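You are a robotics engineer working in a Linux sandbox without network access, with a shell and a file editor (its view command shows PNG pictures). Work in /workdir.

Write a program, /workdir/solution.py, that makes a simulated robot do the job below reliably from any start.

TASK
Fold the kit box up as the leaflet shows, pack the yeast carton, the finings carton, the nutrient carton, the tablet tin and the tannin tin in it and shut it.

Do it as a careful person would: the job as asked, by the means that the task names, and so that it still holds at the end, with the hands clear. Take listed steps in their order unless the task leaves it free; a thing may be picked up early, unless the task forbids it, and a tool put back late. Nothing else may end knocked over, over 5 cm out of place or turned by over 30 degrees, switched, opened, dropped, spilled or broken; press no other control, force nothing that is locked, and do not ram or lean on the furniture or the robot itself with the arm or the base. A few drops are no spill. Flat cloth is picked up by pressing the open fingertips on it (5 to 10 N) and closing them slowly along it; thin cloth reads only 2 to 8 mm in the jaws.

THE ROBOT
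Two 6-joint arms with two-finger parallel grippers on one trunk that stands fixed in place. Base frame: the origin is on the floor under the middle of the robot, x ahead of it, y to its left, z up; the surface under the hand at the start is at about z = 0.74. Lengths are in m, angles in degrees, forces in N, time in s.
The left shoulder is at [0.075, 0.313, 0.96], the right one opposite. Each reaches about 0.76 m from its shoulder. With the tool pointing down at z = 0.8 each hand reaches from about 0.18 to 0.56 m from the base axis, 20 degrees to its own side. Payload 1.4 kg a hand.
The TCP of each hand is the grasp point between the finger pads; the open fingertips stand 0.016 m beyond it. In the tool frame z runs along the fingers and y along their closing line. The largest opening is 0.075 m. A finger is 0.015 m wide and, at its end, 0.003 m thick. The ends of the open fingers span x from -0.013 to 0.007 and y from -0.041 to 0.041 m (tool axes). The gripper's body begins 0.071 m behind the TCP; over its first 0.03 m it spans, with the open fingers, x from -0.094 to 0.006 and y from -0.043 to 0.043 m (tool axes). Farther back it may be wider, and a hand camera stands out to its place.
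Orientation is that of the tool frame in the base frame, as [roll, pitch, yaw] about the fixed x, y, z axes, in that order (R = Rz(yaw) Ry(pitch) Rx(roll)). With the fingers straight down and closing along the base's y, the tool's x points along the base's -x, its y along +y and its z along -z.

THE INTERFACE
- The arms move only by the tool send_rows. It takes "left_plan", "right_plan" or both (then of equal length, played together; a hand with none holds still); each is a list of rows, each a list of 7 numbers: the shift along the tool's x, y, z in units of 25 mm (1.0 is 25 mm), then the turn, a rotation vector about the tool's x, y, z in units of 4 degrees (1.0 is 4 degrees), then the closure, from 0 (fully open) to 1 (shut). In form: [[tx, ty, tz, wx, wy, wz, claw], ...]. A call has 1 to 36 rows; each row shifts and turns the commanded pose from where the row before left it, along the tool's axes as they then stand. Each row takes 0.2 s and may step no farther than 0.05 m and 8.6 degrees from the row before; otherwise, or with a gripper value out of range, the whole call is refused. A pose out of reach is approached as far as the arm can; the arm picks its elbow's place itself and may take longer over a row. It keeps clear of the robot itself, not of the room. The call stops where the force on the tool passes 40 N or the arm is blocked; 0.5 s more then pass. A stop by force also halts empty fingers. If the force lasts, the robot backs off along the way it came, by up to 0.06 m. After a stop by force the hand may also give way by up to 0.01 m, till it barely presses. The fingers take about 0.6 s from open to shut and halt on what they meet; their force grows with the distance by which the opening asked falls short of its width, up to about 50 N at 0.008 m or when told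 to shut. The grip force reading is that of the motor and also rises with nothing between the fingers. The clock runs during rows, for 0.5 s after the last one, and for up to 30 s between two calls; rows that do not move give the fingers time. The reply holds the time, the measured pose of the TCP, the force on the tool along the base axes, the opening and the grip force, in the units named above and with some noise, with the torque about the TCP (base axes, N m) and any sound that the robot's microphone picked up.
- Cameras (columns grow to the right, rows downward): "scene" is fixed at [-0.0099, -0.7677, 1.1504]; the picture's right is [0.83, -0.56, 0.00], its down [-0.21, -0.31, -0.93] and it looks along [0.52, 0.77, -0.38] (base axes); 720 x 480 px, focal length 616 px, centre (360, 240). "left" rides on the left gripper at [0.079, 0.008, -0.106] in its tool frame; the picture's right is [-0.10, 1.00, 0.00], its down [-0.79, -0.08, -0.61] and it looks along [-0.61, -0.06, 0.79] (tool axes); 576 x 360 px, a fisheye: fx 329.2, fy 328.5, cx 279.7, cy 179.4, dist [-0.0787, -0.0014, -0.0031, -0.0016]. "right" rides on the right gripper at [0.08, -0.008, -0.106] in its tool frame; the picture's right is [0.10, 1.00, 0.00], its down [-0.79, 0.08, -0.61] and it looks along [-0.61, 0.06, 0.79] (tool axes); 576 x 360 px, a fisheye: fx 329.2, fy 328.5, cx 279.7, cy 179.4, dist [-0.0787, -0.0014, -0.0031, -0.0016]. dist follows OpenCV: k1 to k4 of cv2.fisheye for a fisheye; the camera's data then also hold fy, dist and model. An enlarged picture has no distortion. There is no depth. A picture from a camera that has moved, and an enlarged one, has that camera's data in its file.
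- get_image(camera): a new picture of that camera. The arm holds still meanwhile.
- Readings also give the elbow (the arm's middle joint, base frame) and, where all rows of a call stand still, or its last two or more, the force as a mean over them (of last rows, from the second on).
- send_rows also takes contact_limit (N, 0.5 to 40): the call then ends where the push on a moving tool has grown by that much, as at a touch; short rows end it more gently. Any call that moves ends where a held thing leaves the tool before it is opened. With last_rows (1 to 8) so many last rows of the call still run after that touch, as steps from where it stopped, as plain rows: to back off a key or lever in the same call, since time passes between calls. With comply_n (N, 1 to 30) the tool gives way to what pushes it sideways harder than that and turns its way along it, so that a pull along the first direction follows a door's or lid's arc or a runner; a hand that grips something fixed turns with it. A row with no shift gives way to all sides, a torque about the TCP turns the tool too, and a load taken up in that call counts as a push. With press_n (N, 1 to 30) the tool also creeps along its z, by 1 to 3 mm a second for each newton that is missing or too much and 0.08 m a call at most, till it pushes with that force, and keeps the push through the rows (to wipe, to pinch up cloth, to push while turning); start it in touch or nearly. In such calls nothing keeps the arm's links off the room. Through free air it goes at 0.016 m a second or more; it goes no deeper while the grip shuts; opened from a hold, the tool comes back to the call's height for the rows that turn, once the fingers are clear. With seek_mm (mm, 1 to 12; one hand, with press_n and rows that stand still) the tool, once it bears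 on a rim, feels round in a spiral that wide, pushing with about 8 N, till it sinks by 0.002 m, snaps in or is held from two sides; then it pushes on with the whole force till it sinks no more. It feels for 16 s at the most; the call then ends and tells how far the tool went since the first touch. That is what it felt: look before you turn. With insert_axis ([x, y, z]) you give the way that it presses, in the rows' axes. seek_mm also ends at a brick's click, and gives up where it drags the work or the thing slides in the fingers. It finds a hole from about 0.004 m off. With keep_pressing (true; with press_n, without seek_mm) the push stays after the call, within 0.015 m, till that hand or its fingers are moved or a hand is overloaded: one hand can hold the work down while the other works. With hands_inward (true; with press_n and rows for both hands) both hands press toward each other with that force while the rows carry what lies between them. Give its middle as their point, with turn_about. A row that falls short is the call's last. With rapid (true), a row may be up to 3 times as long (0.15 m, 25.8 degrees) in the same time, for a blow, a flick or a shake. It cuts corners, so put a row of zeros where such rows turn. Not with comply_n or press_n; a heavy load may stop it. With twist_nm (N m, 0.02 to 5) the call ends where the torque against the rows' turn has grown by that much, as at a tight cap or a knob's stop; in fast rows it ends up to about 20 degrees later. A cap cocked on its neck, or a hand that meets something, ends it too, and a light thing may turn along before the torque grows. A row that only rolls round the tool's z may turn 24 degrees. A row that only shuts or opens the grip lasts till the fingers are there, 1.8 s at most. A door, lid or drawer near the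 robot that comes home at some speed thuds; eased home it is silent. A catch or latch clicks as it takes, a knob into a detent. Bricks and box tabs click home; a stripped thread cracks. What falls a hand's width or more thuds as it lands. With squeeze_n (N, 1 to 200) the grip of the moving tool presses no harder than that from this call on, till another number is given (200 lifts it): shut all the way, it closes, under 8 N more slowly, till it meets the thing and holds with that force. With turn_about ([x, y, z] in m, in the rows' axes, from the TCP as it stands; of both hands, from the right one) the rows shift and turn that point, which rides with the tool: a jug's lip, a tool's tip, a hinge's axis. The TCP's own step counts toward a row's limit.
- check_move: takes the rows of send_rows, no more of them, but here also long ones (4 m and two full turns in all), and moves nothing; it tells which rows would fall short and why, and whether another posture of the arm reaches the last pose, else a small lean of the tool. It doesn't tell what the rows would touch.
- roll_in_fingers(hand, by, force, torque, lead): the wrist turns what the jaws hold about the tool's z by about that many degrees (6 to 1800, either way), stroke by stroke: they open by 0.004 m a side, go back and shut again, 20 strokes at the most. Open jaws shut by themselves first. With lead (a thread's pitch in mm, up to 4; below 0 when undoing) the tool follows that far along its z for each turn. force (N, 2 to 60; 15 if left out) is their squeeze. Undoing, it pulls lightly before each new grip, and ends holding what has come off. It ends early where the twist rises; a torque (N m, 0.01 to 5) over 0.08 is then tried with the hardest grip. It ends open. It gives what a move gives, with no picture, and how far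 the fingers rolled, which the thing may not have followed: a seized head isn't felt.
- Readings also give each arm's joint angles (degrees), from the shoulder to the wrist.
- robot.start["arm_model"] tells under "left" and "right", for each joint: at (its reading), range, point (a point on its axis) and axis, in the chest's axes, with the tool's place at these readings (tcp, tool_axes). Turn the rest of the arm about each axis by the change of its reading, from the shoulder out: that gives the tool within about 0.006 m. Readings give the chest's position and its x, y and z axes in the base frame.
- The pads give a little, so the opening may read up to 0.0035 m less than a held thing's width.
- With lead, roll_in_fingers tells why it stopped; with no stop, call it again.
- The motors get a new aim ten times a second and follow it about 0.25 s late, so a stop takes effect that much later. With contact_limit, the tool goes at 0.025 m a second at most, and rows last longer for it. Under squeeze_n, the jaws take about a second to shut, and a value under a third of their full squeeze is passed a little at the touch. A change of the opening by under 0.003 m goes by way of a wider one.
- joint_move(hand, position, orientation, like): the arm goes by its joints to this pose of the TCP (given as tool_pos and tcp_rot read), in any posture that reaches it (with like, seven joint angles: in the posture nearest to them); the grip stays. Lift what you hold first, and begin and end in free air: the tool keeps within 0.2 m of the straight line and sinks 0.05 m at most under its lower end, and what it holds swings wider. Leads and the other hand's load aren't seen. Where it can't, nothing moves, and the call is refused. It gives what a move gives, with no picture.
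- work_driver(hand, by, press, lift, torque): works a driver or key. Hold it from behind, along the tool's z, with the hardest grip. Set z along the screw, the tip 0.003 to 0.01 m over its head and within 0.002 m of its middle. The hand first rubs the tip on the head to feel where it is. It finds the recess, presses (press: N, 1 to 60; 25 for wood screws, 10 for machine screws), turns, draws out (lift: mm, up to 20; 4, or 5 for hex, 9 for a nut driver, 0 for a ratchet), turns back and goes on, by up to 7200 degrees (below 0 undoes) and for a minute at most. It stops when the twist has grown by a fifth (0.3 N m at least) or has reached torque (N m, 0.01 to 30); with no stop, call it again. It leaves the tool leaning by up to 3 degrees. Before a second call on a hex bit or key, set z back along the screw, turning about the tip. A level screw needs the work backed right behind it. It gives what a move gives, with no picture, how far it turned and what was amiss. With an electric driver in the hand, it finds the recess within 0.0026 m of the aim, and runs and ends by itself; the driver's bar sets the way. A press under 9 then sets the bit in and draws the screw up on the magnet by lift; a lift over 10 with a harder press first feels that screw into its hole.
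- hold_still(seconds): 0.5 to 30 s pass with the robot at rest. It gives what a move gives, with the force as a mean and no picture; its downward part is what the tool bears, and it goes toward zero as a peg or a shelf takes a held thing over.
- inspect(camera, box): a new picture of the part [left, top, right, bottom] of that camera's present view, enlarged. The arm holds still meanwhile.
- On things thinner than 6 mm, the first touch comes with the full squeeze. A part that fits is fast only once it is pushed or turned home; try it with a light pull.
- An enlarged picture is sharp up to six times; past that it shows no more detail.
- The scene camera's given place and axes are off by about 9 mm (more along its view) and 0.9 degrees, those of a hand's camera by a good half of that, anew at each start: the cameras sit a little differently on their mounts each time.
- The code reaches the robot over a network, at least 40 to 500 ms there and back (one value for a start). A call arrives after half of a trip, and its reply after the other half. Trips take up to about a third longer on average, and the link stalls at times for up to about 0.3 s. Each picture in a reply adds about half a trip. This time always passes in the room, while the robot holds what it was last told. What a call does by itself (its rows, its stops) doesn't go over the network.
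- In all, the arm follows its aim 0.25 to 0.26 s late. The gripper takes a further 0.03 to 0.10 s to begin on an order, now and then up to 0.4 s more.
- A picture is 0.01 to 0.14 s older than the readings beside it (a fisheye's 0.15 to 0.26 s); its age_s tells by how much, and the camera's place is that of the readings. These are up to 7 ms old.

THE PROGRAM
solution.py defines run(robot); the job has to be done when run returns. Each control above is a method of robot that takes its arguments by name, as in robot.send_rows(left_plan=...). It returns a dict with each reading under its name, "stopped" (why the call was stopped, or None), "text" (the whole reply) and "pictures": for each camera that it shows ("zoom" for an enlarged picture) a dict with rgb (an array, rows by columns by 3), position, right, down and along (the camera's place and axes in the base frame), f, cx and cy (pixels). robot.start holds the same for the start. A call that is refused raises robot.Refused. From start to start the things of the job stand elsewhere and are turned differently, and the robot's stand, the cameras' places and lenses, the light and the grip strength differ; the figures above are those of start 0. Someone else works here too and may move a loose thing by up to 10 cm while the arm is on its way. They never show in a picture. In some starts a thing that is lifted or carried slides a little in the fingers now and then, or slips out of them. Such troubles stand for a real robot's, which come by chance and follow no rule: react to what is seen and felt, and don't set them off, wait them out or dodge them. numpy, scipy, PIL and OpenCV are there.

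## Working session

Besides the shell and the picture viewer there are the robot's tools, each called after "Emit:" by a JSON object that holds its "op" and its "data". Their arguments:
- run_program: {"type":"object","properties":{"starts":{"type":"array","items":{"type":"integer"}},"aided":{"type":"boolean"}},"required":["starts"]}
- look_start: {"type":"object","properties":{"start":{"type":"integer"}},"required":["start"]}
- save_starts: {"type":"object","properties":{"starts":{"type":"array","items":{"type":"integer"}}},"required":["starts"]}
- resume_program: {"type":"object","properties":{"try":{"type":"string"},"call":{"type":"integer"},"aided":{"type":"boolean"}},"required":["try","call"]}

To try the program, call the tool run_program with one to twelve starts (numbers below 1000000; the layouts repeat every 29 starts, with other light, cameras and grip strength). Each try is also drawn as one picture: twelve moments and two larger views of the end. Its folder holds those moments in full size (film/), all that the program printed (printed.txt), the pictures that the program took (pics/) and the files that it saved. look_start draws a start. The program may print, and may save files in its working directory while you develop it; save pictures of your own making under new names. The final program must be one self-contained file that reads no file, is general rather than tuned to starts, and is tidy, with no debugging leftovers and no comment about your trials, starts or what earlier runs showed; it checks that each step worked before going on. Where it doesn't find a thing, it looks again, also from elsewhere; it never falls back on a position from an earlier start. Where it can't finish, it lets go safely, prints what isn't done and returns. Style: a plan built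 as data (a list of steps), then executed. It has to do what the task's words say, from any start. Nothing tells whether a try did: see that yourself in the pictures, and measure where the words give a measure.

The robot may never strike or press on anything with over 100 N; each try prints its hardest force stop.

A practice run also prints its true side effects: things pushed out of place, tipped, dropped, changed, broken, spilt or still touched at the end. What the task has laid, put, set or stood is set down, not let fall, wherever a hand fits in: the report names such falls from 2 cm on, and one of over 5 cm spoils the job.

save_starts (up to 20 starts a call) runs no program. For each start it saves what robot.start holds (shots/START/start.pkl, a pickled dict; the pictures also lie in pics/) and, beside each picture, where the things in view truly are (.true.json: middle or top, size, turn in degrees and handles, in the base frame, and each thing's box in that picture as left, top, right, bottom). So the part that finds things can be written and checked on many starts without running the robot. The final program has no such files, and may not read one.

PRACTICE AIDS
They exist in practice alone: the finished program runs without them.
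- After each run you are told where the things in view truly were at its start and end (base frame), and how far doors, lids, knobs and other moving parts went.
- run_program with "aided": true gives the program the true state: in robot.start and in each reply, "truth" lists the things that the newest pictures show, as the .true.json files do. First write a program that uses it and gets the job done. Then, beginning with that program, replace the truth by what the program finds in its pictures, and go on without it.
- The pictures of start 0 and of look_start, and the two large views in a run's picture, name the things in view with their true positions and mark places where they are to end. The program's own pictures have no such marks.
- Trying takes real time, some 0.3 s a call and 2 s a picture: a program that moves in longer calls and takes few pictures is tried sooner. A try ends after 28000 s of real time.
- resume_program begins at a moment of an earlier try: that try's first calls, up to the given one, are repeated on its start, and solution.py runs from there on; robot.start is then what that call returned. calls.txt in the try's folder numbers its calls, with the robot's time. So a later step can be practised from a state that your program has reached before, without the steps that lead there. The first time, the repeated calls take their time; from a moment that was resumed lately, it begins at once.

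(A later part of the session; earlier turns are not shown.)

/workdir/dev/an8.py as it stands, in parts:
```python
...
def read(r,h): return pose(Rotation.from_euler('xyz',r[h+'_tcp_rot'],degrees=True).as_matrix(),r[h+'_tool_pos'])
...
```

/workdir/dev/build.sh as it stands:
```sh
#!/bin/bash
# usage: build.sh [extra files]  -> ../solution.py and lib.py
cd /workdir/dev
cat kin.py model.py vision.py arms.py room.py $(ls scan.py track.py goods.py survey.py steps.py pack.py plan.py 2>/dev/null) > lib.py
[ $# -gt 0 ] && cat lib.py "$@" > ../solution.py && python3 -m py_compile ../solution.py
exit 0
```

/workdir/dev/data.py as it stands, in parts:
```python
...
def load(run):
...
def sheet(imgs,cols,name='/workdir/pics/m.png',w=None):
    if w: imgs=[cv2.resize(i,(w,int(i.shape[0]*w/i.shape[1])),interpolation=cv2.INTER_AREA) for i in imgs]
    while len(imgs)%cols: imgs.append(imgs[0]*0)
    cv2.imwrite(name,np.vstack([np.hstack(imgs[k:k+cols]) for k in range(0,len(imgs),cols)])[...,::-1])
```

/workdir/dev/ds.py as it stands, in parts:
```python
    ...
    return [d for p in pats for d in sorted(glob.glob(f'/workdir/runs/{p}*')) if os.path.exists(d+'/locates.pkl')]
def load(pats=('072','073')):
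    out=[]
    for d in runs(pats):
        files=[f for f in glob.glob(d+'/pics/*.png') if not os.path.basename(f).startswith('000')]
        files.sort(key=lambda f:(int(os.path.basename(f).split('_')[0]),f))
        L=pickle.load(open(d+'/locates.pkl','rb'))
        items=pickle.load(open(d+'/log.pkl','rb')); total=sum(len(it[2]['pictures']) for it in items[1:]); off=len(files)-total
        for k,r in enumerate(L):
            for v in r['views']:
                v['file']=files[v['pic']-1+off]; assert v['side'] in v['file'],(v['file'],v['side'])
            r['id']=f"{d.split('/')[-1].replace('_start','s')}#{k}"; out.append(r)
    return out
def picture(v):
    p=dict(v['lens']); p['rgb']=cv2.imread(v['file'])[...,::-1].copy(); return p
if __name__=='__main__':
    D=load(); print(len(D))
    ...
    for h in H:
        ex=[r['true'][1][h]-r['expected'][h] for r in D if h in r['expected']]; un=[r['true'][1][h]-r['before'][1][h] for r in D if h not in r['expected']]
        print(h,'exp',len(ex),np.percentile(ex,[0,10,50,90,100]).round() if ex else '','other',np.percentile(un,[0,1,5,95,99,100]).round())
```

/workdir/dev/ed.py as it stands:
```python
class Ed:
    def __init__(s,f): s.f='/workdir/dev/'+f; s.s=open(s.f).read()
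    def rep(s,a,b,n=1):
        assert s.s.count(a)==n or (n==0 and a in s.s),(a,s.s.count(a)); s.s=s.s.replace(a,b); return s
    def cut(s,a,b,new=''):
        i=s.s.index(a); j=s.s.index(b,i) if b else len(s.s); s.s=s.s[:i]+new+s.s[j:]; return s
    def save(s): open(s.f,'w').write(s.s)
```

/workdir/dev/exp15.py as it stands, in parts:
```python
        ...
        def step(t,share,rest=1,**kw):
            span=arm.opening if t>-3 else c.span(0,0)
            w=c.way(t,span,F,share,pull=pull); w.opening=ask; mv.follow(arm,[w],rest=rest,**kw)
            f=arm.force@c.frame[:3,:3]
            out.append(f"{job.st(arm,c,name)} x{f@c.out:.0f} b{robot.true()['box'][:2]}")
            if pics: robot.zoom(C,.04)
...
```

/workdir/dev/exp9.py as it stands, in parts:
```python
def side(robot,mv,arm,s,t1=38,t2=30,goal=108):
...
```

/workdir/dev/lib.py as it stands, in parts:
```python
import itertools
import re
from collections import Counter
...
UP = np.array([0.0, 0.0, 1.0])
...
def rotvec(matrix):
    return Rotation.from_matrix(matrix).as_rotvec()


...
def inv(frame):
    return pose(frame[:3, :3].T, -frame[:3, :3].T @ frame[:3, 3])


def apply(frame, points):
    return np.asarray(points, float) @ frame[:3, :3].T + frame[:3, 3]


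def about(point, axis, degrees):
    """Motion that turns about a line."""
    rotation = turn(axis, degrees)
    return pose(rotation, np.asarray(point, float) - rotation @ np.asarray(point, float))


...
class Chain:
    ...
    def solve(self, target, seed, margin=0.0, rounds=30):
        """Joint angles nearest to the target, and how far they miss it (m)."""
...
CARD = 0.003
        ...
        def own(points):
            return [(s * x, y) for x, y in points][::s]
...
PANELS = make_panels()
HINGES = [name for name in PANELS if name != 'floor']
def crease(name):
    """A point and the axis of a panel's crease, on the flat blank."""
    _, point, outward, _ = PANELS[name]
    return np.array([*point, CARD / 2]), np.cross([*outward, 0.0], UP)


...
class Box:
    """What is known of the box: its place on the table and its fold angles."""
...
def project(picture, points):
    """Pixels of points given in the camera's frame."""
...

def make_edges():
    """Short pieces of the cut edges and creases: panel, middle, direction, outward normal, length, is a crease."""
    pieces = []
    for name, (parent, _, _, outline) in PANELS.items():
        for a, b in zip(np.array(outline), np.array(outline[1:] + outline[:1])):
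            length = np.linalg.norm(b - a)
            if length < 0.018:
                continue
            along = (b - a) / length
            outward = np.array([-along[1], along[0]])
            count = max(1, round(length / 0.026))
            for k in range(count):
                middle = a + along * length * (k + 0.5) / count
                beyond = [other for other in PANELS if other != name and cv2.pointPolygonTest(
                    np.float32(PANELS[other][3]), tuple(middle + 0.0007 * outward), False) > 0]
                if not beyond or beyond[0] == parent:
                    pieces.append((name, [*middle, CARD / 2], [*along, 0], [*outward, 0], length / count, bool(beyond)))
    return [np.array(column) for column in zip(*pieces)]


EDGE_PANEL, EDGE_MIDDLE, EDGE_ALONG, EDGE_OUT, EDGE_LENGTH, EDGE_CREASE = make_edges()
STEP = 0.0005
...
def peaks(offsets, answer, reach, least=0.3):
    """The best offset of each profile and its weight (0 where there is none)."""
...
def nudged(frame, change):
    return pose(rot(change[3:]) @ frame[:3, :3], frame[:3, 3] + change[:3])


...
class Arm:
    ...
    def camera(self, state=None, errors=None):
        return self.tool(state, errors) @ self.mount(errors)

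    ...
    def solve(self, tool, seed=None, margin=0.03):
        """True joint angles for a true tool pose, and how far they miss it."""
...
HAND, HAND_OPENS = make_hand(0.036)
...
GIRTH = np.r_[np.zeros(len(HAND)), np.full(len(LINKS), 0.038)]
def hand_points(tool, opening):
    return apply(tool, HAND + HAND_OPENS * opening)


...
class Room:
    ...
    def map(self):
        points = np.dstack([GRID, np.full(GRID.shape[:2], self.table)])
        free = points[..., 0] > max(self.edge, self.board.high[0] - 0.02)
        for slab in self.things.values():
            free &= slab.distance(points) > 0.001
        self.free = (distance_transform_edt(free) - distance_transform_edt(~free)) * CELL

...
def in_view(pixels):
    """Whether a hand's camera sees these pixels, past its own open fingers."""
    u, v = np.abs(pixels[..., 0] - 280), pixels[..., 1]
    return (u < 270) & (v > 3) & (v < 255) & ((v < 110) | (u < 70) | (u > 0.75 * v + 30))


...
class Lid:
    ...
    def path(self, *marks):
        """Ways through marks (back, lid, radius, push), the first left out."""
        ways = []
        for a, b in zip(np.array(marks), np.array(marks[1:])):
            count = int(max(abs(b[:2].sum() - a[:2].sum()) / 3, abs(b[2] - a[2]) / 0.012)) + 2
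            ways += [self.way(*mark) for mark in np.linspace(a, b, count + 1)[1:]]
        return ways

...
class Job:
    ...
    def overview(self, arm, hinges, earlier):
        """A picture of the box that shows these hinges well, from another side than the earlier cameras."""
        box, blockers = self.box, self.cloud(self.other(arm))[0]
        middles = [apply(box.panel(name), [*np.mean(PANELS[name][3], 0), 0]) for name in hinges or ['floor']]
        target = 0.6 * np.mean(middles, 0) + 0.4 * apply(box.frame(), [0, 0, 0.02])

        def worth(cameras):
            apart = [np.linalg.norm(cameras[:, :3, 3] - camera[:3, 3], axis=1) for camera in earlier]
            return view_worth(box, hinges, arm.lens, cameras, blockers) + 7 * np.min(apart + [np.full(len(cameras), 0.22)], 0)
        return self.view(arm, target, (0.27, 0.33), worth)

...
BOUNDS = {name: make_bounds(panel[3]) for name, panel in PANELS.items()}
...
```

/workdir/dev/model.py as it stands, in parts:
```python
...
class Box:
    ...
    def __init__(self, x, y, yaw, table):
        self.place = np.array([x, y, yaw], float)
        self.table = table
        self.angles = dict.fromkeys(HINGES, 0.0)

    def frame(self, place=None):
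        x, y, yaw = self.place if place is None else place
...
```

View /workdir/pics/m.png

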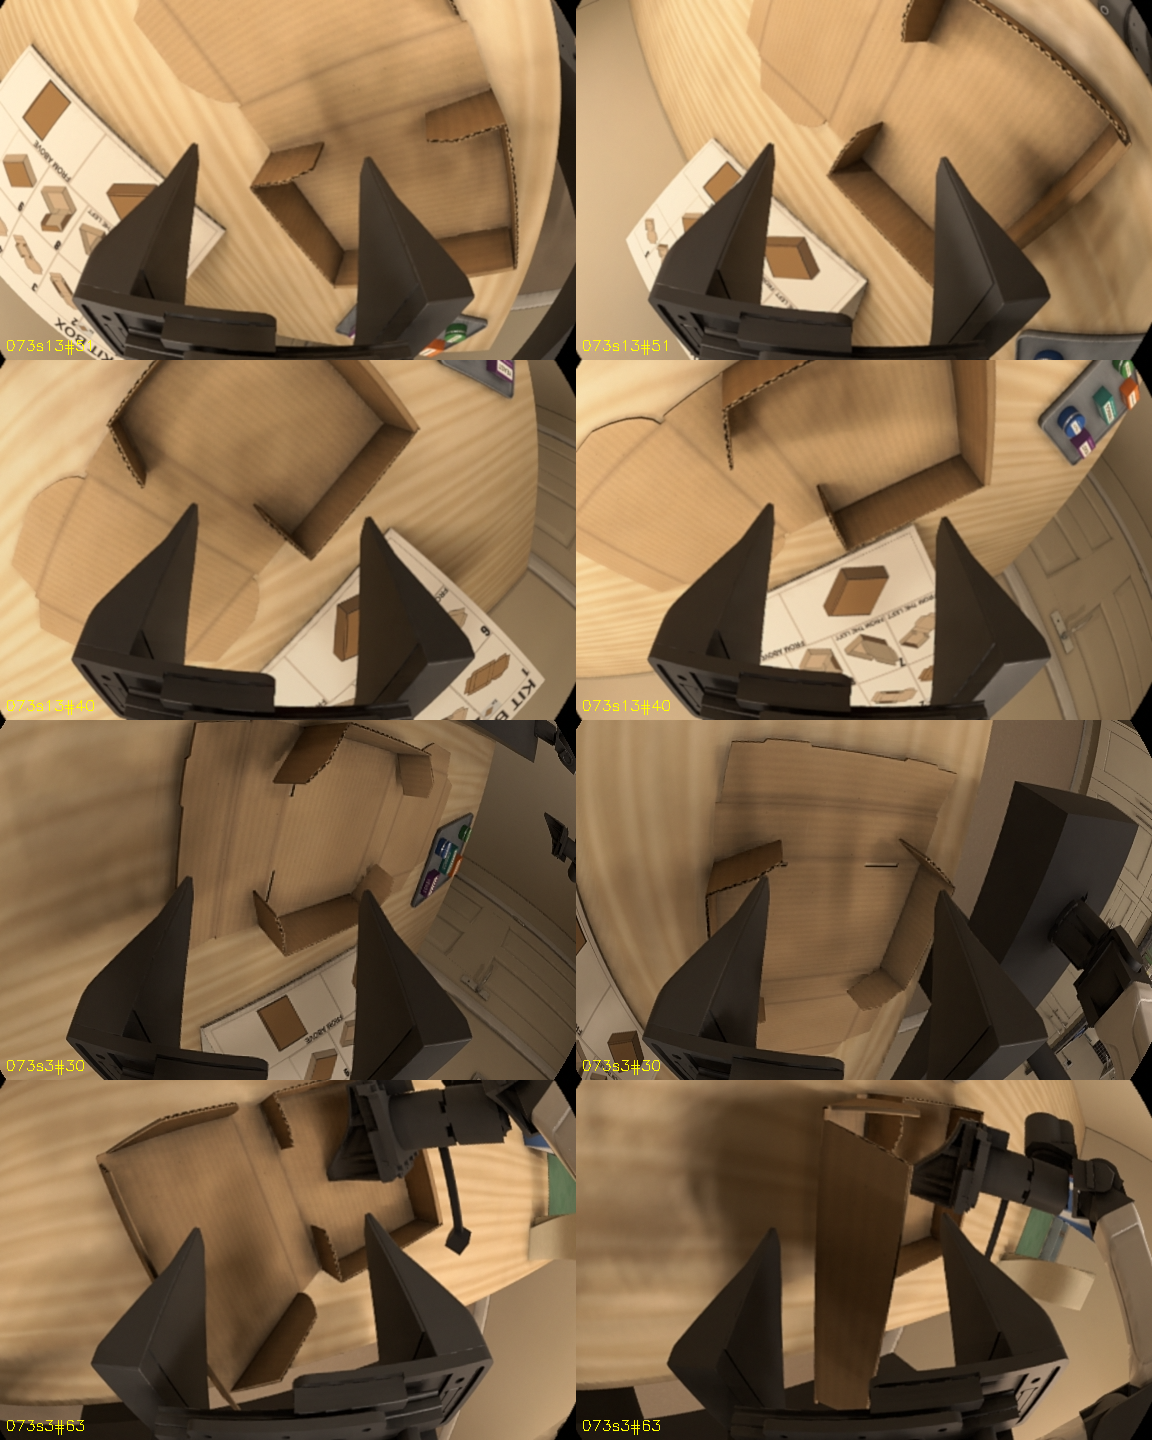

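```bash
cd /workdir/runs; for d in 073_*; do tail -1 $d/printed.txt; done; cat ../dev/kin.py | sed -n 38,80p
```

```text
real 1038 cpu 49 clock 1204.6
real 1073 cpu 48 clock 1219.7
real 1417 cpu 58 clock 1559.1
real 2712 cpu 120 clock 3113.2
real 2524 cpu 109 clock 2890.6
real 616 cpu 30 clock 685.4
real 1884 cpu 92 clock 2214.2
real 1687 cpu 61 clock 1927.0

def turn(axis, degrees):
    return rot(unit(axis) * np.radians(degrees))


def pose(rotation=np.eye(3), position=(0, 0, 0)):
    out = np.eye(4)
    out[:3, :3] = rotation
    out[:3, 3] = position
    return out


def inv(frame):
    return pose(frame[:3, :3].T, -frame[:3, :3].T @ frame[:3, 3])


def apply(frame, points):
    return np.asarray(points, float) @ frame[:3, :3].T + frame[:3, 3]


def about(point, axis, degrees):
    """Motion that turns about a line."""
    rotation = turn(axis, degrees)
    return pose(rotation, np.asarray(point, float) - rotation @ np.asarray(point, float))


def blend(a, b, share):
    step = rotvec(a[:3, :3].T @ b[:3, :3])
    return pose(a[:3, :3] @ rot(step * share), a[:3, 3] + (b[:3, 3] - a[:3, 3]) * share)


def gap(a, b):
    """Distance (m) and angle (degrees) between two poses."""
    return np.linalg.norm(a[:3, 3] - b[:3, 3]), np.degrees(np.linalg.norm(rotvec(a[:3, :3].T @ b[:3, :3])))


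SQUARE = np.radians([0, 0, 90, 0, 90, 0])       # upper arm upright, forearm and hand straight ahead


class Chain:
    """Kinematics of one arm, in the base frame; joint angles in radians."""

    def __init__(self, model, chest):
```

```bash
cd /workdir/dev; cp track.py track_v1.py; cat > e4.py <<'EOF'
from ed import Ed
e=Ed('vision.py')
e.rep("def make_edges():","def make_edges(spacing):").rep("round(length / 0.026)","round(length / spacing)").rep("EDGE_CREASE = make_edges()","EDGE_CREASE = make_edges(0.026)")
e.save()
EOF
python3 e4.py
cat > track2.py <<'EOF'


MARK_PANEL, MARK_MIDDLE, MARK_ALONG, MARK_OUT, _, MARK_CREASE = make_edges(0.011)
MARK_HINGE = np.array([list(PANELS).index(name) for name in MARK_PANEL])
PARENTS = np.array([0] + [list(PANELS).index(PANELS[name][0]) for name in HINGES])
DIRECTIONS = 12


def make_hinges():
    """Each hinge's motion, as the three terms of a + b cos + c sin."""
    turns = np.array([[about(*crease(name), angle) for angle in (0, 90, 180)] for name in HINGES])
    middle = (turns[:, 0] + turns[:, 2]) / 2
    return middle, turns[:, 0] - middle, turns[:, 1] - middle


def make_carried():
    """Which marks each hinge carries."""
    carried = np.eye(len(PANELS), dtype=bool)
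    for panel in range(len(PANELS) - 1, 0, -1):
        carried[PARENTS[panel]] |= carried[panel]
    return carried[1:, MARK_HINGE]


HINGE_TERMS, CARRIED = make_hinges(), make_carried()


def make_filters():
    """For each direction: filters for a step, a dark line and a faint step."""
    y, x = np.mgrid[-12:13, -12:13]
    filters = []
    for angle in np.arange(DIRECTIONS) * np.pi / DIRECTIONS:
        along, across = x * np.cos(angle) + y * np.sin(angle), y * np.cos(angle) - x * np.sin(angle)
        sharp, broad, faint = (np.exp(-0.5 * ((across / a) ** 2 + (along / b) ** 2)) for a, b in ((1.1, 4), (1.6, 4), (2.0, 6)))
        line = broad * (across ** 2 - (broad * across ** 2).sum() / broad.sum())
        filters.append([np.float32(2 * kernel / np.abs(kernel).sum()) for kernel in (sharp * across, line, faint * across)])
    return filters


FILTERS = make_filters()


class Shapes:
    """A batch of guesses at the fold angles, with the marks along the card's edges as they then stand (box frame)."""

    def __init__(self, angles):
        self.angles = np.atleast_2d(angles)
        radians = np.radians(self.angles)[..., None, None]
        turns = HINGE_TERMS[0] + HINGE_TERMS[1] * np.cos(radians) + HINGE_TERMS[2] * np.sin(radians)
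        self.frames = np.tile(np.eye(4), (len(self.angles), len(PANELS), 1, 1))
        for panel in range(1, len(PANELS)):
            self.frames[:, panel] = self.frames[:, PARENTS[panel]] @ turns[:, panel - 1]
        frames = self.frames[:, MARK_HINGE, :3]
        self.along, self.out = (np.einsum('npij,pj->npi', frames[..., :3], vectors) for vectors in (MARK_ALONG, MARK_OUT))
        self.middle = np.einsum('npij,pj->npi', frames[..., :3], MARK_MIDDLE) + frames[..., 3]
        self.normal = frames[..., 2]

    def hidden(self, eye, skip=()):
        """Which marks lie behind a panel."""
        hidden = np.zeros(self.middle.shape[:2], bool)
        lines = eye - self.middle
        length = np.linalg.norm(lines, axis=-1)
        for panel, name in enumerate(PANELS):
            frame = self.frames[:, panel, :3]
            if name == 'top' or name in skip or frame[:, 2, 2].min() > 0.999 and frame[:, 2, 3].max() < 0.003:
                continue
            point, line = (self.middle - frame[:, None, :, 3]) @ frame[..., :3], lines @ frame[..., :3]
            share = (CARD / 2 - point[..., 2]) / (line[..., 2] + 1e-12)
            normals, reach = BOUNDS[name]
            crossing = (point[..., :2] + share[..., None] * line[..., :2]) @ normals.T - reach
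            hidden |= (share * length > 0.005) & (share < 1) & (crossing < 0.001).all(-1)
        return hidden


class Sighting:
    """A hand camera's picture, as maps of how plainly an edge of each direction shows."""

    def __init__(self, picture, camera, card, blockers):
        self.lens, self.camera, self.taken = picture, camera, camera
        logs = np.log(picture['rgb'].astype(np.float32) + 4) - np.float32(card)
        light, redness = logs.mean(2), logs[..., 0] + 0.45 * logs[..., 2] - 1.45 * logs[..., 1]
        self.step, self.line, self.rim = (np.array([cv2.filter2D(image, -1, kernels[k]) for kernels in FILTERS])
                                          for k, image in enumerate((light, light, redness)))
        smooth = cv2.GaussianBlur(logs, (0, 0), 1.2)
        robot = (smooth.mean(2) < -0.6) & (smooth[..., 0] - smooth[..., 2] < -0.3)
        robot = cv2.morphologyEx(np.uint8(robot), cv2.MORPH_OPEN, np.ones((5, 5), np.uint8))
        local = apply(inv(camera), blockers)
        for pixel, point, girth in zip(project(picture, local), local, GIRTH):
            if point[2] > 0.03 and girth:
                cv2.circle(robot, tuple(map(int, np.clip(pixel, -2000, 2000))), int(picture['f'] * girth / np.linalg.norm(point)), 1, -1)
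        self.free = cv2.dilate(robot, np.ones((11, 11), np.uint8)) == 0
        self.free[:4], self.free[300:], self.free[:, :4], self.free[:, -4:] = False, False, False, False
        strength = np.maximum(np.abs(self.step) / STEP0, self.line / LINE0)
        strength = np.concatenate([strength, np.maximum(strength, self.rim / RIM0), np.maximum(strength, -self.rim / RIM0)])
        free = np.float32(self.free[::2, ::2])
        self.maps = {'fine': [], 'coarse': []}
        for layer in strength:
            layer = cv2.dilate(layer, np.ones((2, 2), np.uint8))[1::2, 1::2] ** 2
            layer = free * layer / (layer + 1)
            for kind, size, blur in (('fine', 3, 0.8), ('coarse', 5, 1.3)):
                wide = cv2.GaussianBlur(0.5 * (cv2.dilate(layer, np.ones((size, size), np.uint8)) + cv2.dilate(layer, np.ones((size - 2, size - 2), np.uint8))), (0, 0), blur)
                self.maps[kind].append(free * (wide - CLUT * cv2.blur(wide, (21, 21)) - BASE))
        self.maps = {kind: np.array(maps) for kind, maps in self.maps.items()}

    def marks(self, frame, middle, along, out):
        """Pixels of marks, the nearest direction of the edge there, and whether the card lies on that direction's first side."""
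        back = inv(self.camera) @ frame
        middle, along = apply(back, middle), along @ back[:3, :3].T
        pixels = project(self.lens, middle)
        tangent = project(self.lens, middle + 0.001 * along) - pixels
        direction = np.rint(np.arctan2(tangent[..., 1], tangent[..., 0]) * DIRECTIONS / np.pi).astype(int) % (2 * DIRECTIONS)
        facing = (np.cross(along, out @ back[:3, :3].T) * middle).sum(-1) > 0
        return pixels, direction % DIRECTIONS, facing == (direction < DIRECTIONS), np.hypot(tangent[..., 0], tangent[..., 1])

    def scores(self, kind, frame, middle, along, out, cut):
        """How much each mark speaks for its place."""
        pixels, direction, first, scale = self.marks(frame, middle, along, out)
        maps = self.maps[kind]
        u, v = (np.clip(pixels[..., k] / 2, 0, maps.shape[2 - k] - 1).astype(int) for k in (0, 1))
        return maps[direction + DIRECTIONS * cut * (1 + first), v, u] * np.minimum(scale, 1.0)


STEP0, LINE0, RIM0, CLUT, BASE = 0.10, 0.07, 0.025, 0.8, 0.05
EOF
cat > t1.py <<'EOF'
import sys,ds,time,numpy as np,cv2
exec(open('lib.py').read()); exec(open('track2.py').read())
from data import sheet
D=ds.load(); ims=[]
for i in sys.argv[1:]:
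    r=[r for r in D if r['id']==i.split(':')[0]][0]; v=r['views'][int(i.split(':')[1])]
    b=Box(*r['true'][0],r['table']); b.angles=r['true'][1]; p=ds.picture(v)
    t=time.time(); s=Sighting(p,v['camera'],v['card'],v['blockers']); print(time.time()-t)
    sh=Shapes([b.angles[h] for h in HINGES]); hid=sh.hidden(apply(inv(b.frame()),s.camera[:3,3]))[0]
    px,d,first,sc=s.marks(b.frame(),sh.middle[0],sh.along[0],sh.out[0]); score=s.scores('fine',b.frame(),sh.middle[0],sh.along[0],sh.out[0],~MARK_CREASE)
    im=p['rgb'].copy(); im[~s.free]=im[~s.free]//2+np.uint8([0,0,60])
    for q,h,x in zip(px,hid,score):
        if not h and np.abs(q).max()<2000: cv2.circle(im,(int(q[0]),int(q[1])),1,(0,255,0) if x>.25 else (255,255,0) if x>0.05 else (255,0,0),-1)
    m=cv2.resize(s.maps['fine'][12:].max(0),(576,360)); ims+=[im,np.uint8(np.clip(m*300+40,0,255))[...,None].repeat(3,2)]
    ok=~hid&~MARK_CREASE&(sh.middle[0,:,2]<.003)&in_view(px); u,w=px[ok].astype(int).T
    print('rim signed',np.mean(s.rim[d[ok],w,u]*np.where(first[ok],-1,1)),score[~hid].sum())
sheet(ims,2)
EOF
./build.sh; python3 t1.py 073s13#40:0 073s3#30:1 073s3#63:0 073s9#1:0
```

```text
0.343677282333374
rim signed 0.02724996759720585 69.1063227586219
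0.29197216033935547
rim signed 0.015901732180888455 61.2271975093777
0.25486254692077637
rim signed -0.0017903913588573535 66.38352250629478
0.24330353736877441
rim signed 0.012137726050423226 53.336044923734505
```

View /workdir/pics/m.png

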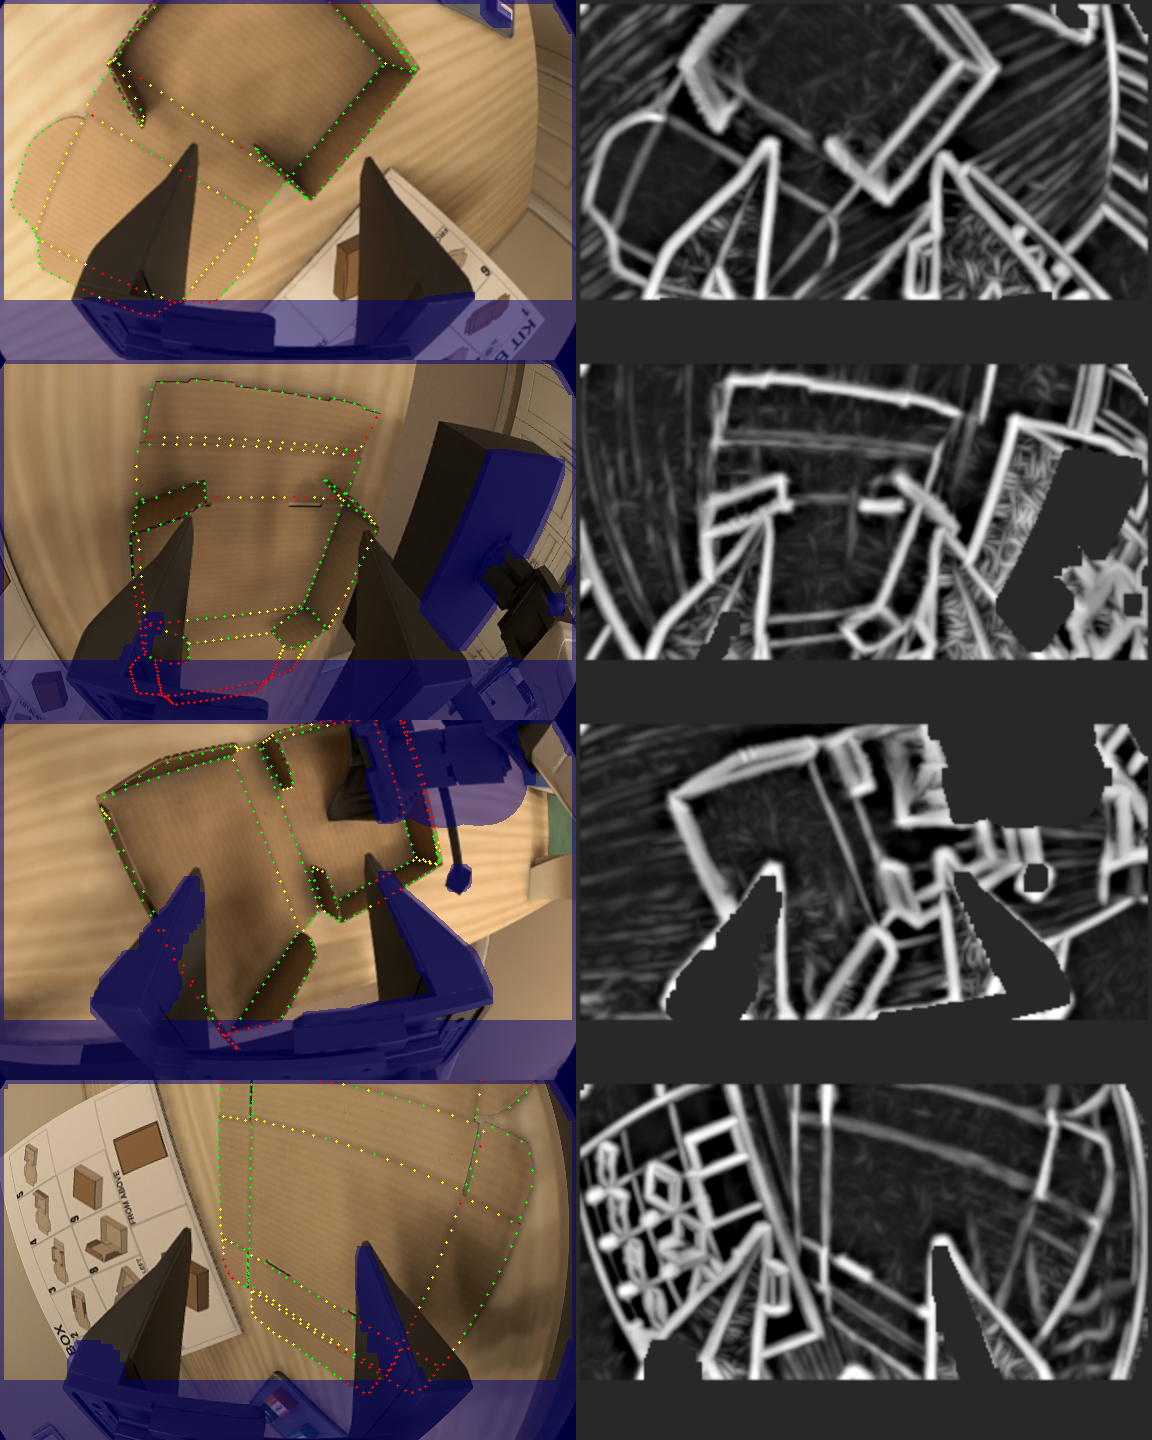

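```bash
cd /workdir/dev; cat > e5.py <<'EOF'
from ed import Ed
e=Ed('track2.py')
e.rep("def __init__(self, picture, camera, card, blockers):","def __init__(self, picture, camera, own, other):")
e.rep("logs = np.log(picture['rgb'].astype(np.float32) + 4) - np.float32(card)","logs = np.log(picture['rgb'].astype(np.float32) + 6)")
e.cut("        smooth = cv2","        self.free[:4]",'''        robot, other = np.zeros(light.shape, np.uint8), apply(inv(camera), other)
        for finger in (own[:len(HAND)][HAND_OPENS[:, 1] * side > 0] for side in (1, -1)):
            cv2.fillConvexPoly(robot, cv2.convexHull(np.int32(project(picture, apply(inv(camera), finger)))), 1)
        for pixel, point, girth in zip(project(picture, other), other, GIRTH):
            if np.abs(pixel).max() < 2000:
                cv2.circle(robot, tuple(map(int, pixel)), int(picture['f'] * max(girth, 0.016) / np.linalg.norm(point)), 1, -1)
        self.free = cv2.dilate(robot, np.ones((15, 15), np.uint8)) == 0
''')
e.rep('''

STEP0, LINE0''','''
    def measure(self, frame, shape, reach):
        """Where the edges show: which marks, their places, the ways across them, how far off they lie and how plainly they show."""
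        eye = apply(inv(frame), self.camera[:3, 3])
        pixels, direction, first, scale = self.marks(frame, shape.middle[0], shape.along[0], shape.out[0])
        u, v = np.clip(pixels, 0, np.subtract(self.free.shape[::-1], 1)).astype(int).T
        use = np.flatnonzero(self.free[v, u] & ~shape.hidden(eye)[0] & (scale > 0.35))
        middle, out, normal, creases = shape.middle[0, use], shape.out[0, use], shape.normal[0, use], MARK_CREASE[use]
        across = np.cross(shape.along[0, use], middle - eye)
        across *= (np.where((across * out).sum(1) < 0, -1, 1) / np.linalg.norm(across, axis=1))[:, None]
        inner = np.sign(((eye - middle) * normal).sum(1))
        fold = np.radians(np.minimum(np.r_[0, shape.angles[0]][MARK_HINGE[use]], 100))
        corner = (across * (inner[:, None] * normal - (inner * np.tan(fold / 2))[:, None] * out)).sum(1)
        rim = CARD / 2 * np.where(creases, corner, np.abs((across * normal).sum(1)))
        offsets = np.arange(-reach - STEP, reach + 1.5 * STEP, STEP)

        def profile(layers, shift):
            points = middle[:, None] + (offsets + shift[:, None])[..., None] * across[:, None]
            u, v = np.moveaxis(np.clip(project(self.lens, apply(inv(self.camera) @ frame, points)), 0, np.subtract(self.free.shape[::-1], 1)).astype(int), -1, 0)
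            return layers[direction[use, None], v, u]
        answer = (np.abs(profile(self.step, rim)) / STEP0 + np.maximum(0, profile(self.line, rim * creases)) / LINE0
                  + np.maximum(0, profile(self.rim, rim) * (np.where(first[use], -1, 1) * ~creases)[:, None]) / RIM0)
        offset, weight = peaks(offsets, gaussian_filter1d(np.sqrt(answer + 0.01), 1.0, mode='nearest') / 1.6, reach, 0.4)
        return use, middle, across, offset, weight ** 2


class Fit:
    """A guess at the box's place and angles, improved against some sightings."""

    def __init__(self, box, sightings, worked):
        self.box, self.sightings = box, sightings
        self.place, self.angles = box.place.copy(), np.array([box.angles[name] for name in HINGES], float)
        self.expected, self.loose = self.angles.copy(), np.isin(HINGES, list(worked))
        self.cameras = [sighting.taken for sighting in sightings]

    def views(self):
        for sighting, sighting.camera in zip(self.sightings, self.cameras):
            yield sighting, apply(inv(self.box.frame(self.place)), sighting.camera[:3, 3])

    def copy(self, place):
        other = copy.copy(self)
        other.place, other.angles, other.cameras = place, self.angles.copy(), list(self.cameras)
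        return other

    def candidates(self, reach, turned, step):
        """Likely places round the present one, by all marks and by those that the work has not moved."""
        shape, grid = Shapes(self.angles), np.arange(-reach, reach + 1e-6, step)
        shifts = np.array([(x, y, 0) for x in grid for y in grid if np.hypot(x, y) < 1.1 * reach])
        yaws, steady = np.radians(np.arange(-turned, turned + 0.1, 3)), ~CARRIED[self.loose].any(0)
        scores = np.zeros((2, len(yaws), len(shifts)))
        for sighting, eye in self.views():
            use = np.flatnonzero(~shape.hidden(eye)[0])[::2]
            for k, yaw in enumerate(yaws):
                frame = self.box.frame(self.place + (0, 0, yaw))
                each = sighting.scores('coarse', frame, shape.middle[0, use] + (shifts @ frame[:3, :3])[:, None],
                                       shape.along[0, use], shape.out[0, use], ~MARK_CREASE[use])
                scores[:, k] += each.sum(1), each @ steady[use]
        moves = shifts + yaws[:, None, None] * UP
        found = []
        for score in scores[:1 + self.loose.any()] - 25 * np.linalg.norm(moves * (1, 1, 0.15), axis=-1):
            top = score.max()
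            for _ in range(3):
                move = moves.reshape(-1, 3)[score.argmax()]
                if score.max() > 0.8 * top and all(np.linalg.norm((move - other) * (1, 1, 0.15)) > 0.009 for other in found):
                    found.append(move)
                score[np.linalg.norm((moves - move) * (1, 1, 0.15), axis=-1) < 0.014] = -np.inf
        return [self.copy(self.place + move) for move in found]

    def worth(self, angles):
        """How well each of these sets of angles explains the pictures, less a toll for what is unexpected."""
        shapes, frame = Shapes(angles), self.box.frame(self.place)
        total = -(np.abs(shapes.angles - self.expected) * np.where(self.loose, TOLL0, TOLL1)).sum(1)
        for sighting, eye in self.views():
            total += (sighting.scores('fine', frame, shapes.middle, shapes.along, shapes.out, ~MARK_CREASE) * ~shapes.hidden(eye)).sum(1)
        return total

    def scan(self, name, against=None):
        """Try one hinge through its range; against turns another hinge back by as much."""
        k = HINGES.index(name)
        values = np.r_[self.angles[k], np.arange(-3, 190 - self.angles[HINGES.index('inner')] if name == 'top' else 136, 3)]
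        angles = np.tile(self.angles, (len(values), 1))
        angles[:, k] = values
        if against:
            angles[:, HINGES.index(against)] -= values - self.angles[k]
            angles = angles[angles[:, HINGES.index(against)] >= min(-6, self.angles[HINGES.index(against)])]
        self.angles = angles[np.argmax(self.worth(angles))]

    def refine(self, reaches, marks=True):
        """Least squares on the edges found near their places; each camera may be a little off."""
        count, start = 3 + len(HINGES), np.r_[self.place, self.angles]
        moved = self.loose | (np.abs(self.angles - self.expected) > 4)
        spread = np.r_[0.02, 0.02, 0.15, np.where(moved, 15, np.where(self.expected < 3, 0.7, SPREAD)), [*[NUD0] * 3, *[NUD1] * 3] * len(self.sightings)]
        spread[3 + HINGES.index('inner')] = 0.1
        for reach in reaches:
            shape, frame, rows, offsets, weights = Shapes(self.angles), self.box.frame(self.place), [], [], []
            axes = np.einsum('hij,hj->hi', shape.frames[0, 1:, :3, :3], HINGE_AXES)
            points = np.einsum('hij,hj->hi', shape.frames[0, 1:, :3, :3], HINGE_POINTS) + shape.frames[0, 1:, :3, 3]
            for k, (sighting, eye) in enumerate(self.views()):
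                use, middle, across, offset, weight = sighting.measure(frame, shape, reach)
                row, outward = np.zeros((len(use), len(spread))), across @ frame[:3, :3].T
                row[:, :2], row[:, 2] = outward[:, :2], np.cross(middle, across)[:, 2]
                row[:, 3:count] = np.radians((np.cross(axes, middle[:, None] - points) * across[:, None]).sum(-1)) * CARRIED[:, use].T
                row[:, count + 6 * k:count + 6 * k + 6] = -np.c_[outward, np.cross(middle - eye, across) @ frame[:3, :3].T]
                rows, offsets, weights = rows + [row], offsets + [offset], weights + [weight * (marks & (use >= 0) if marks is True else marks[use])]
            rows, offsets, weights = np.vstack(rows) * spread, np.hstack(offsets), np.hstack(weights)
            nudges = [np.r_[(camera - sighting.taken)[:3, 3], rotvec(camera[:3, :3] @ sighting.taken[:3, :3].T)]
                      for camera, sighting in zip(self.cameras, self.sightings)]
            off, change = np.r_[np.r_[self.place, self.angles] - start, np.hstack(nudges)] / spread, np.zeros(len(spread))
            for _ in range(4):
                trust = weights / (1 + ((offsets - rows @ change) / (0.35 * reach)) ** 2) / SIGMA ** 2
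                normal = rows.T @ (trust[:, None] * rows) + np.eye(len(spread))
                change = np.linalg.solve(normal, rows.T @ (trust * offsets) - off)
            self.agreeing = (np.abs(offsets - rows @ change) < 0.0015) & (weights > 0)
            self.doubt, change = np.sqrt(np.diag(np.linalg.inv(normal))) * spread, change * spread
            self.place, self.angles = self.place + change[:3], self.angles + change[3:count]
            self.cameras = [nudged(camera, nudge) for camera, nudge in zip(self.cameras, change[count:].reshape(-1, 6))]

    def settle(self):
        """Find the worked hinges' angles at this place."""
        self.refine((0.006, 0.004), ~CARRIED[self.loose].any(0))
        worked = [name for name in np.array(HINGES)[self.loose] if name != 'inner']
        for name in worked:
            self.scan(name)
        for name, child in (('front', 'top'), ('back', 'lid')):
            if name in worked and child in worked:
                for step in ((name, child), (child,), (name,)):
                    self.scan(*step)
        self.refine((0.004, 0.003))
        return self.worth(self.angles)[0] - 50 * np.linalg.norm((self.place - self.box.place) * (1, 1, 0.15))

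    def support(self):
        """For each panel: how many of its marks are in sight, and their mean score."""
        shape, frame, seen, total = Shapes(self.angles), self.box.frame(self.place), 0, 0
        for sighting, eye in self.views():
            scores = sighting.scores('fine', frame, shape.middle[0], shape.along[0], shape.out[0], ~MARK_CREASE) * ~shape.hidden(eye)[0]
            seen, total = seen + np.bincount(MARK_HINGE, (scores != 0) & ~MARK_CREASE, len(PANELS)), total + np.bincount(MARK_HINGE, scores * ~MARK_CREASE, len(PANELS))
        return seen[1:], total[1:] / np.maximum(seen[1:], 1)


def fit_box(box, sightings, worked, search=(0.045, 12, 0.005)):
    fits = Fit(box, sightings, worked).candidates(*search)
    worths = [fit.settle() for fit in fits]
    fit = fits[np.argmax(worths)]
    before = fit.angles.copy()
    for name in HINGES:
        if name != 'inner' and (box.angles[name] > 8 or name in worked):
            fit.scan(name)
    if np.abs(fit.angles - before).max() > 3.5:
        fit.refine((0.004, 0.003))
    else:
        fit.angles = before
    fit.worths = sorted(worths)[::-1]
    return fit


HINGE_POINTS, HINGE_AXES = (np.array(part) for part in zip(*map(crease, HINGES)))
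TOLL0, TOLL1, SPREAD, NUD0, NUD1, SIGMA = 0.04, 0.12, 4, 0.0015, 0.005, 0.0018
STEP0, LINE0''')
e.save()
e=Ed('ds.py')
e.rep("                v['file']=","                v['tool']=[it[3]['arms'][v['side']]['tool'] for it in items[1:] if it[0]=='get_image' and 'arms' in it[3] and np.allclose(it[3]['arms'][v['side']]['camera'],v['camera'],atol=1e-7)][0]\n                v['file']=")
e.rep("def load(pats=('072','073')):\n","def load(pats=('072','073')):\n    c='/tmp/ds_'+'_'.join(pats)\n    if not os.path.exists(c): pickle.dump(load0(pats),open(c,'wb'))\n    return pickle.load(open(c,'rb'))\ndef load0(pats):\n")
e.save()
Ed('kin.py').rep("import itertools\n","import copy\nimport itertools\n").save()
EOF
python3 e5.py; ./build.sh; cat > t2.py <<'EOF'
import os; os.environ['OMP_NUM_THREADS']=os.environ['OPENBLAS_NUM_THREADS']='1'
import sys,ds,time,pickle,numpy as np,cv2
cv2.setNumThreads(1)
exec(open('lib.py').read()); exec(open('track2.py').read())
np.set_printoptions(precision=1,suppress=True,linewidth=200)
def prep(r,nv=2):
    b=Box(*r['before'][0],r['table']); b.angles={**r['before'][1],**r['expected']}
    S=[Sighting(ds.picture(v),v['camera'],hand_points(v['tool'],v['opening']),v['blockers']) for v in r['views'][:nv]]
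    return b,S
def errs(r,f):
    dp=f.place-r['true'][0]; dp[2]=(dp[2]+np.pi)%(2*np.pi)-np.pi; da=f.angles-[r['true'][1][h] for h in HINGES]; da[1]+=da[2]; da[2]=0
    return dp*[1000,1000,57.3],da
def one(r):
    t=time.time(); b,S=prep(r,NV); f=fit_box(b,S,r['expected']); dp,da=errs(r,f)
    return dict(id=r['id'],caller=r['caller'],dp=dp,da=da,t=time.time()-t,agree=f.agreeing.mean(),n=f.agreeing.sum(),doubt=f.doubt,worths=f.worths,loose=f.loose,support=f.support(),true=np.array([r['true'][1][h] for h in HINGES]),shift=np.linalg.norm((r['true'][0]-r['before'][0])[:2])*1000)
NV=2
def report(R,most=25):
    P=np.array([r['dp'] for r in R]); A=np.array([r['da'] for r in R]); L=np.array([r['loose'] for r in R])
    bad=(np.hypot(P[:,0],P[:,1])>7)|(np.abs(P[:,2])>3)|(np.abs(A).max(1)>9)
    print('n',len(R),'bad',bad.sum(),'t',np.mean([r['t'] for r in R]).round(2),'pos',np.percentile(np.hypot(P[:,0],P[:,1]),[50,90]),'yaw',np.percentile(np.abs(P[:,2]),[50,90]),'agree',np.percentile([100*r['agree'] for r,b in zip(R,bad) if not b],[0,2,10,50]))
    print(' '.join(f"{h}:{np.mean(A[L[:,k]&~bad,k]):.1f}±{np.std(A[L[:,k]&~bad,k]):.1f}" for k,h in enumerate(HINGES) if (L[:,k]&~bad).any() and h!='inner'))
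    for r in [r for r,b in zip(R,bad) if b][:most]:
        print(r['id'],r['caller'][:6],f"s{r['shift']:.0f}",r['dp'],f"a{r['agree']:.2f} n{r['n']}",np.array(r['worths'][:2]).round(),' '.join(f"{h}{'*' if r['loose'][k] else ''}={r['true'][k]:.0f}{r['da'][k]:+.0f}({r['doubt'][3+k]:.1f},{r['support'][0][k]:.0f},{r['support'][1][k]:.2f})" for k,h in enumerate(HINGES) if abs(r['da'][k])>9))
if __name__=='__main__':
    from multiprocessing import Pool
    for a in sys.argv[2:]: exec(a)
    D=ds.load(); D=D[::int(sys.argv[1])]
    R=Pool(2).map(one,D,chunksize=4); pickle.dump(R,open('/tmp/R.pkl','wb')); report(R)
EOF
time python3 t2.py 4
```

```text
n 105 bad 9 t 0.77 pos [1.6 3. ] yaw [0.3 0.7] agree [32.3 37.4 44.2 55.6]
front:-0.3±0.5 top:-0.8±1.2 back:0.8±0.0 lid:-0.1±0.0 flap:-2.3±0.0 side+:-0.9±1.6 front ear+:-0.0±0.4 back ear+:-1.3±0.0 side-:-0.6±1.9 front ear-:-0.5±0.0 back ear-:0.3±0.5 wing-:-1.1±1.2
072s0#0 arrang s27 [ 33.3  37.7 -17.3] a0.09 n37 [7. 5.] 
072s0#4 arrang s17 [ 42.2  34.8 -20.5] a0.13 n62 [19. 17.] 
072s0#8 arrang s16 [ 35.9  36.9 -19.8] a0.12 n59 [22. 16.] 
072s6#19 lock_f s2 [ 3.3  0.  -0.5] a0.43 n226 [122. 103.] top*=11+107(1.7,0,0.00)
073s10#26 turn_e s60 [ 11.8 -53.6   0.6] a0.25 n112 [52.] front ear-*=18+70(1.7,27,0.11)
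073s13#39 roll_f s0 [ 1.1  2.9 -0.7] a0.53 n281 [148. 137.] front ear+*=90-12(1.5,25,0.21)
073s13#47 fold_f s7 [ 0.7 -0.6 -0.8] a0.52 n249 [139.] front ear-=90+9(1.6,12,0.28)
073s13#67 shut_l s46 [2.  0.9 0.1] a0.45 n181 [106.  96.] top=92-12(0.8,0,0.00) flap*=85+14(0.9,32,0.24) wing+=91+12(1.2,11,0.29)
073s7#37 roll_f s17 [ 0.9 -0.8  0.4] a0.36 n148 [58. 55.] front ear-=73-13(4.0,3,0.11)
real	0m43.507s
user	1m20.805s
sys	0m2.302s
```

```bash
cd /workdir/dev; cat > e6.py <<'EOF'
from ed import Ed
e=Ed('track2.py')
e.cut("def fit_box(","    before = fit.angles.copy()",'''def fit_box(box, sightings, worked):
    """The box as it best explains the sightings; it is sought farther off if it is not found near its last place."""
    fits = []
    for search in ((0.045, 12, 0.005), (0.126, 39, 0.006)):
        fits += [(fit.settle(), fit) for fit in Fit(box, sightings, worked).candidates(*search)]
        fits.sort(key=lambda pair: -pair[0])
        fit = fits[0][1]
        if fit.agreeing.mean() > 0.36:
            break
    worths = [worth for worth, other in fits if other is fit or np.linalg.norm((other.place - fit.place) * (1, 1, 0.15)) > 0.006]
''')
e.rep("        if name != 'inner' and (box.angles[name] > 8 or name in worked):","        if name not in box.fixed and (box.angles[name] > 8 or name in worked):")
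e.rep("fit.worths = sorted(worths)[::-1]","fit.worths = worths")
e.rep("np.isin(HINGES, list(worked))","np.isin(HINGES, list(set(worked) - box.fixed))")
e.rep("[name for name in np.array(HINGES)[self.loose] if name != 'inner']","list(np.array(HINGES)[self.loose])")
e.rep("spread[3 + HINGES.index('inner')] = 0.1","spread[3:count][np.isin(HINGES, list(self.box.fixed))] = 0.1")
e.save()
e=Ed('model.py'); e.rep("        self.angles = dict.fromkeys(HINGES, 0.0)\n","        self.angles = dict.fromkeys(HINGES, 0.0)\n        self.fixed = {'inner'}      # hinges that are locked, or too close to the next one to be told from it\n"); e.save()
e=Ed('t2.py')
e.rep("    S=[Sighting","    if b.angles['front']>80 and b.angles['top']+b.angles['inner']>170: b.fixed={'front','top','inner','front ear+','front ear-'}\n    if r['caller']=='shut_lid' and b.angles['lid']>80: b.fixed|={'flap','wing+','wing-'}\n    S=[Sighting")
e.rep("    return dp*[1000","    da[np.isin(HINGES,list(f.box.fixed))]=0\n    return dp*[1000")
e.save()
EOF
python3 e6.py; ./build.sh; time python3 t2.py 1; cp /tmp/R.pkl /tmp/R2.pkl
```

```text
n 418 bad 16 t 0.99 pos [1.5 2.8] yaw [0.3 0.7] agree [30.7 39.1 45.5 55.5]
front:-0.4±0.6 top:-1.2±1.6 back:0.8±2.5 lid:-1.8±1.7 flap:-0.7±1.1 side+:-0.9±1.6 front ear+:0.0±0.7 back ear+:0.0±1.2 wing+:-0.0±1.8 side-:-0.7±1.3 front ear-:0.4±1.1 back ear-:0.4±0.8 wing-:-0.7±2.1
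072s0#5 fold_f s0 [1.8 4.1 0. ] a0.34 n161 [58. 34.] side-*=0+54(0.8,28,0.05)
072s0#7 fold_f s0 [ 2.4  4.5 -0.3] a0.38 n175 [56. 34.] side-*=0+54(0.8,28,0.08)
072s0#9 fold_f s0 [1.2 0.9 1. ] a0.36 n178 [68.] side-*=3+63(0.8,28,0.11)
072s6#18 arrang s3 [-0.5 -0.6 -0.5] a0.54 n264 [145.] back ear-=76+13(1.6,16,0.27)
072s7#5 tip_bl s18 [ 1.3  1.3 -0.2] a0.57 n226 [80.] side+=47+30(1.1,7,0.20)
073s10#3 fold_f s1 [1.1 0.4 0.4] a0.46 n157 [76.] side+*=24+26(10.3,27,0.27)
073s10#6 fold_f s45 [7.8 1.7 1.5] a0.21 n78 [82. 67.] 
073s13#65 shut_l s21 [-1.2 -0.2  3.6] a0.29 n96 [94. 93.] 
073s13#66 lower_ s0 [-0.2 -1.6  1.3] a0.41 n128 [79. 73.] flap*=83-21(1.7,33,0.16) wing+=91-11(1.4,25,0.17)
073s13#67 shut_l s46 [ 3.1  6.4 -0.3] a0.46 n177 [99. 96.] 
073s3#66 arrang s21 [1.4 1.5 0.1] a0.57 n218 [139.] flap=70-10(4.0,4,0.28)
073s6#11 arrang s2 [ 0.2 -0.1 -0.2] a0.51 n235 [121.] side-=79+25(0.7,26,0.48)
073s7#7 arrang s1 [-0.7  0.9 -0.3] a0.53 n262 [111.] side+=69+12(0.6,24,0.28)
073s7#37 roll_f s17 [ 0.9 -0.8  0.4] a0.36 n148 [58. 55.] front ear-=73-13(4.0,3,0.11)
073s7#46 arrang s43 [ 8.7  2.5 -0.1] a0.50 n190 [112.] 
073s9#31 fold_f s40 [ 3.3 -1.2  0.4] a0.50 n281 [127.] top=7+44(2.8,0,0.00)
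real	3m29.917s
user	6m42.880s
sys	0m9.501s
```

```bash
cd /workdir/dev; cat > t3.py <<'EOF'
exec(open('t2.py').read().split("if __name__")[0])
from data import sheet
D={r['id']:r for r in ds.load()}; ims=[]
for i in sys.argv[1:]:
    r=D[i]; b,S=prep(r); f=fit_box(b,S,r['expected']); print(i,r['expected'],errs(r,f)[0],{h:(round(r['before'][1][h]),round(r['true'][1][h]),round(a)) for h,a in zip(HINGES,f.angles) if abs(a-r['true'][1][h])>6})
    sh=Shapes(f.angles); F=b.frame(f.place)
    for (s,eye),v in zip(f.views(),r['views']):
        px=s.marks(F,sh.middle[0],sh.along[0],sh.out[0])[0]; score=s.scores('fine',F,sh.middle[0],sh.along[0],sh.out[0],~MARK_CREASE); im=ds.picture(v)['rgb']; im[~s.free]=im[~s.free]//2+np.uint8([0,0,40])
        for q,h,x in zip(px,sh.hidden(eye)[0],score):
            if not h and np.abs(q).max()<2000 and x!=0: cv2.circle(im,(int(q[0]),int(q[1])),1,(0,255,0) if x>.25 else (255,255,0) if x>0.05 else (255,0,0),-1)
        im=im[:305].copy(); cv2.putText(im,i,(5,300),0,.5,(255,255,0)); ims.append(im)
sheet(ims,2)
EOF
python3 t3.py 072s0#5 073s10#3 073s6#11 073s9#31 073s10#6
```

```text
072s0#5 {'side-': 20.0} [1.8 4.1 0. ] {'side-': (0, 0, 54)}
073s10#3 {'side+': 17.7} [1.1 0.4 0.4] {'side+': (3, 24, 51)}
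073s6#11 {} [ 0.2 -0.1 -0.2] {'side-': (82, 79, 104)}
073s9#31 {'front': 15.0} [ 3.3 -1.2  0.4] {'front': (0, 0, 7), 'top': (39, 7, 42), 'inner': (20, 11, 20)}
073s10#6 {'side+': 88} [7.8 1.7 1.5] {'side+': (81, 81, 89)}
```

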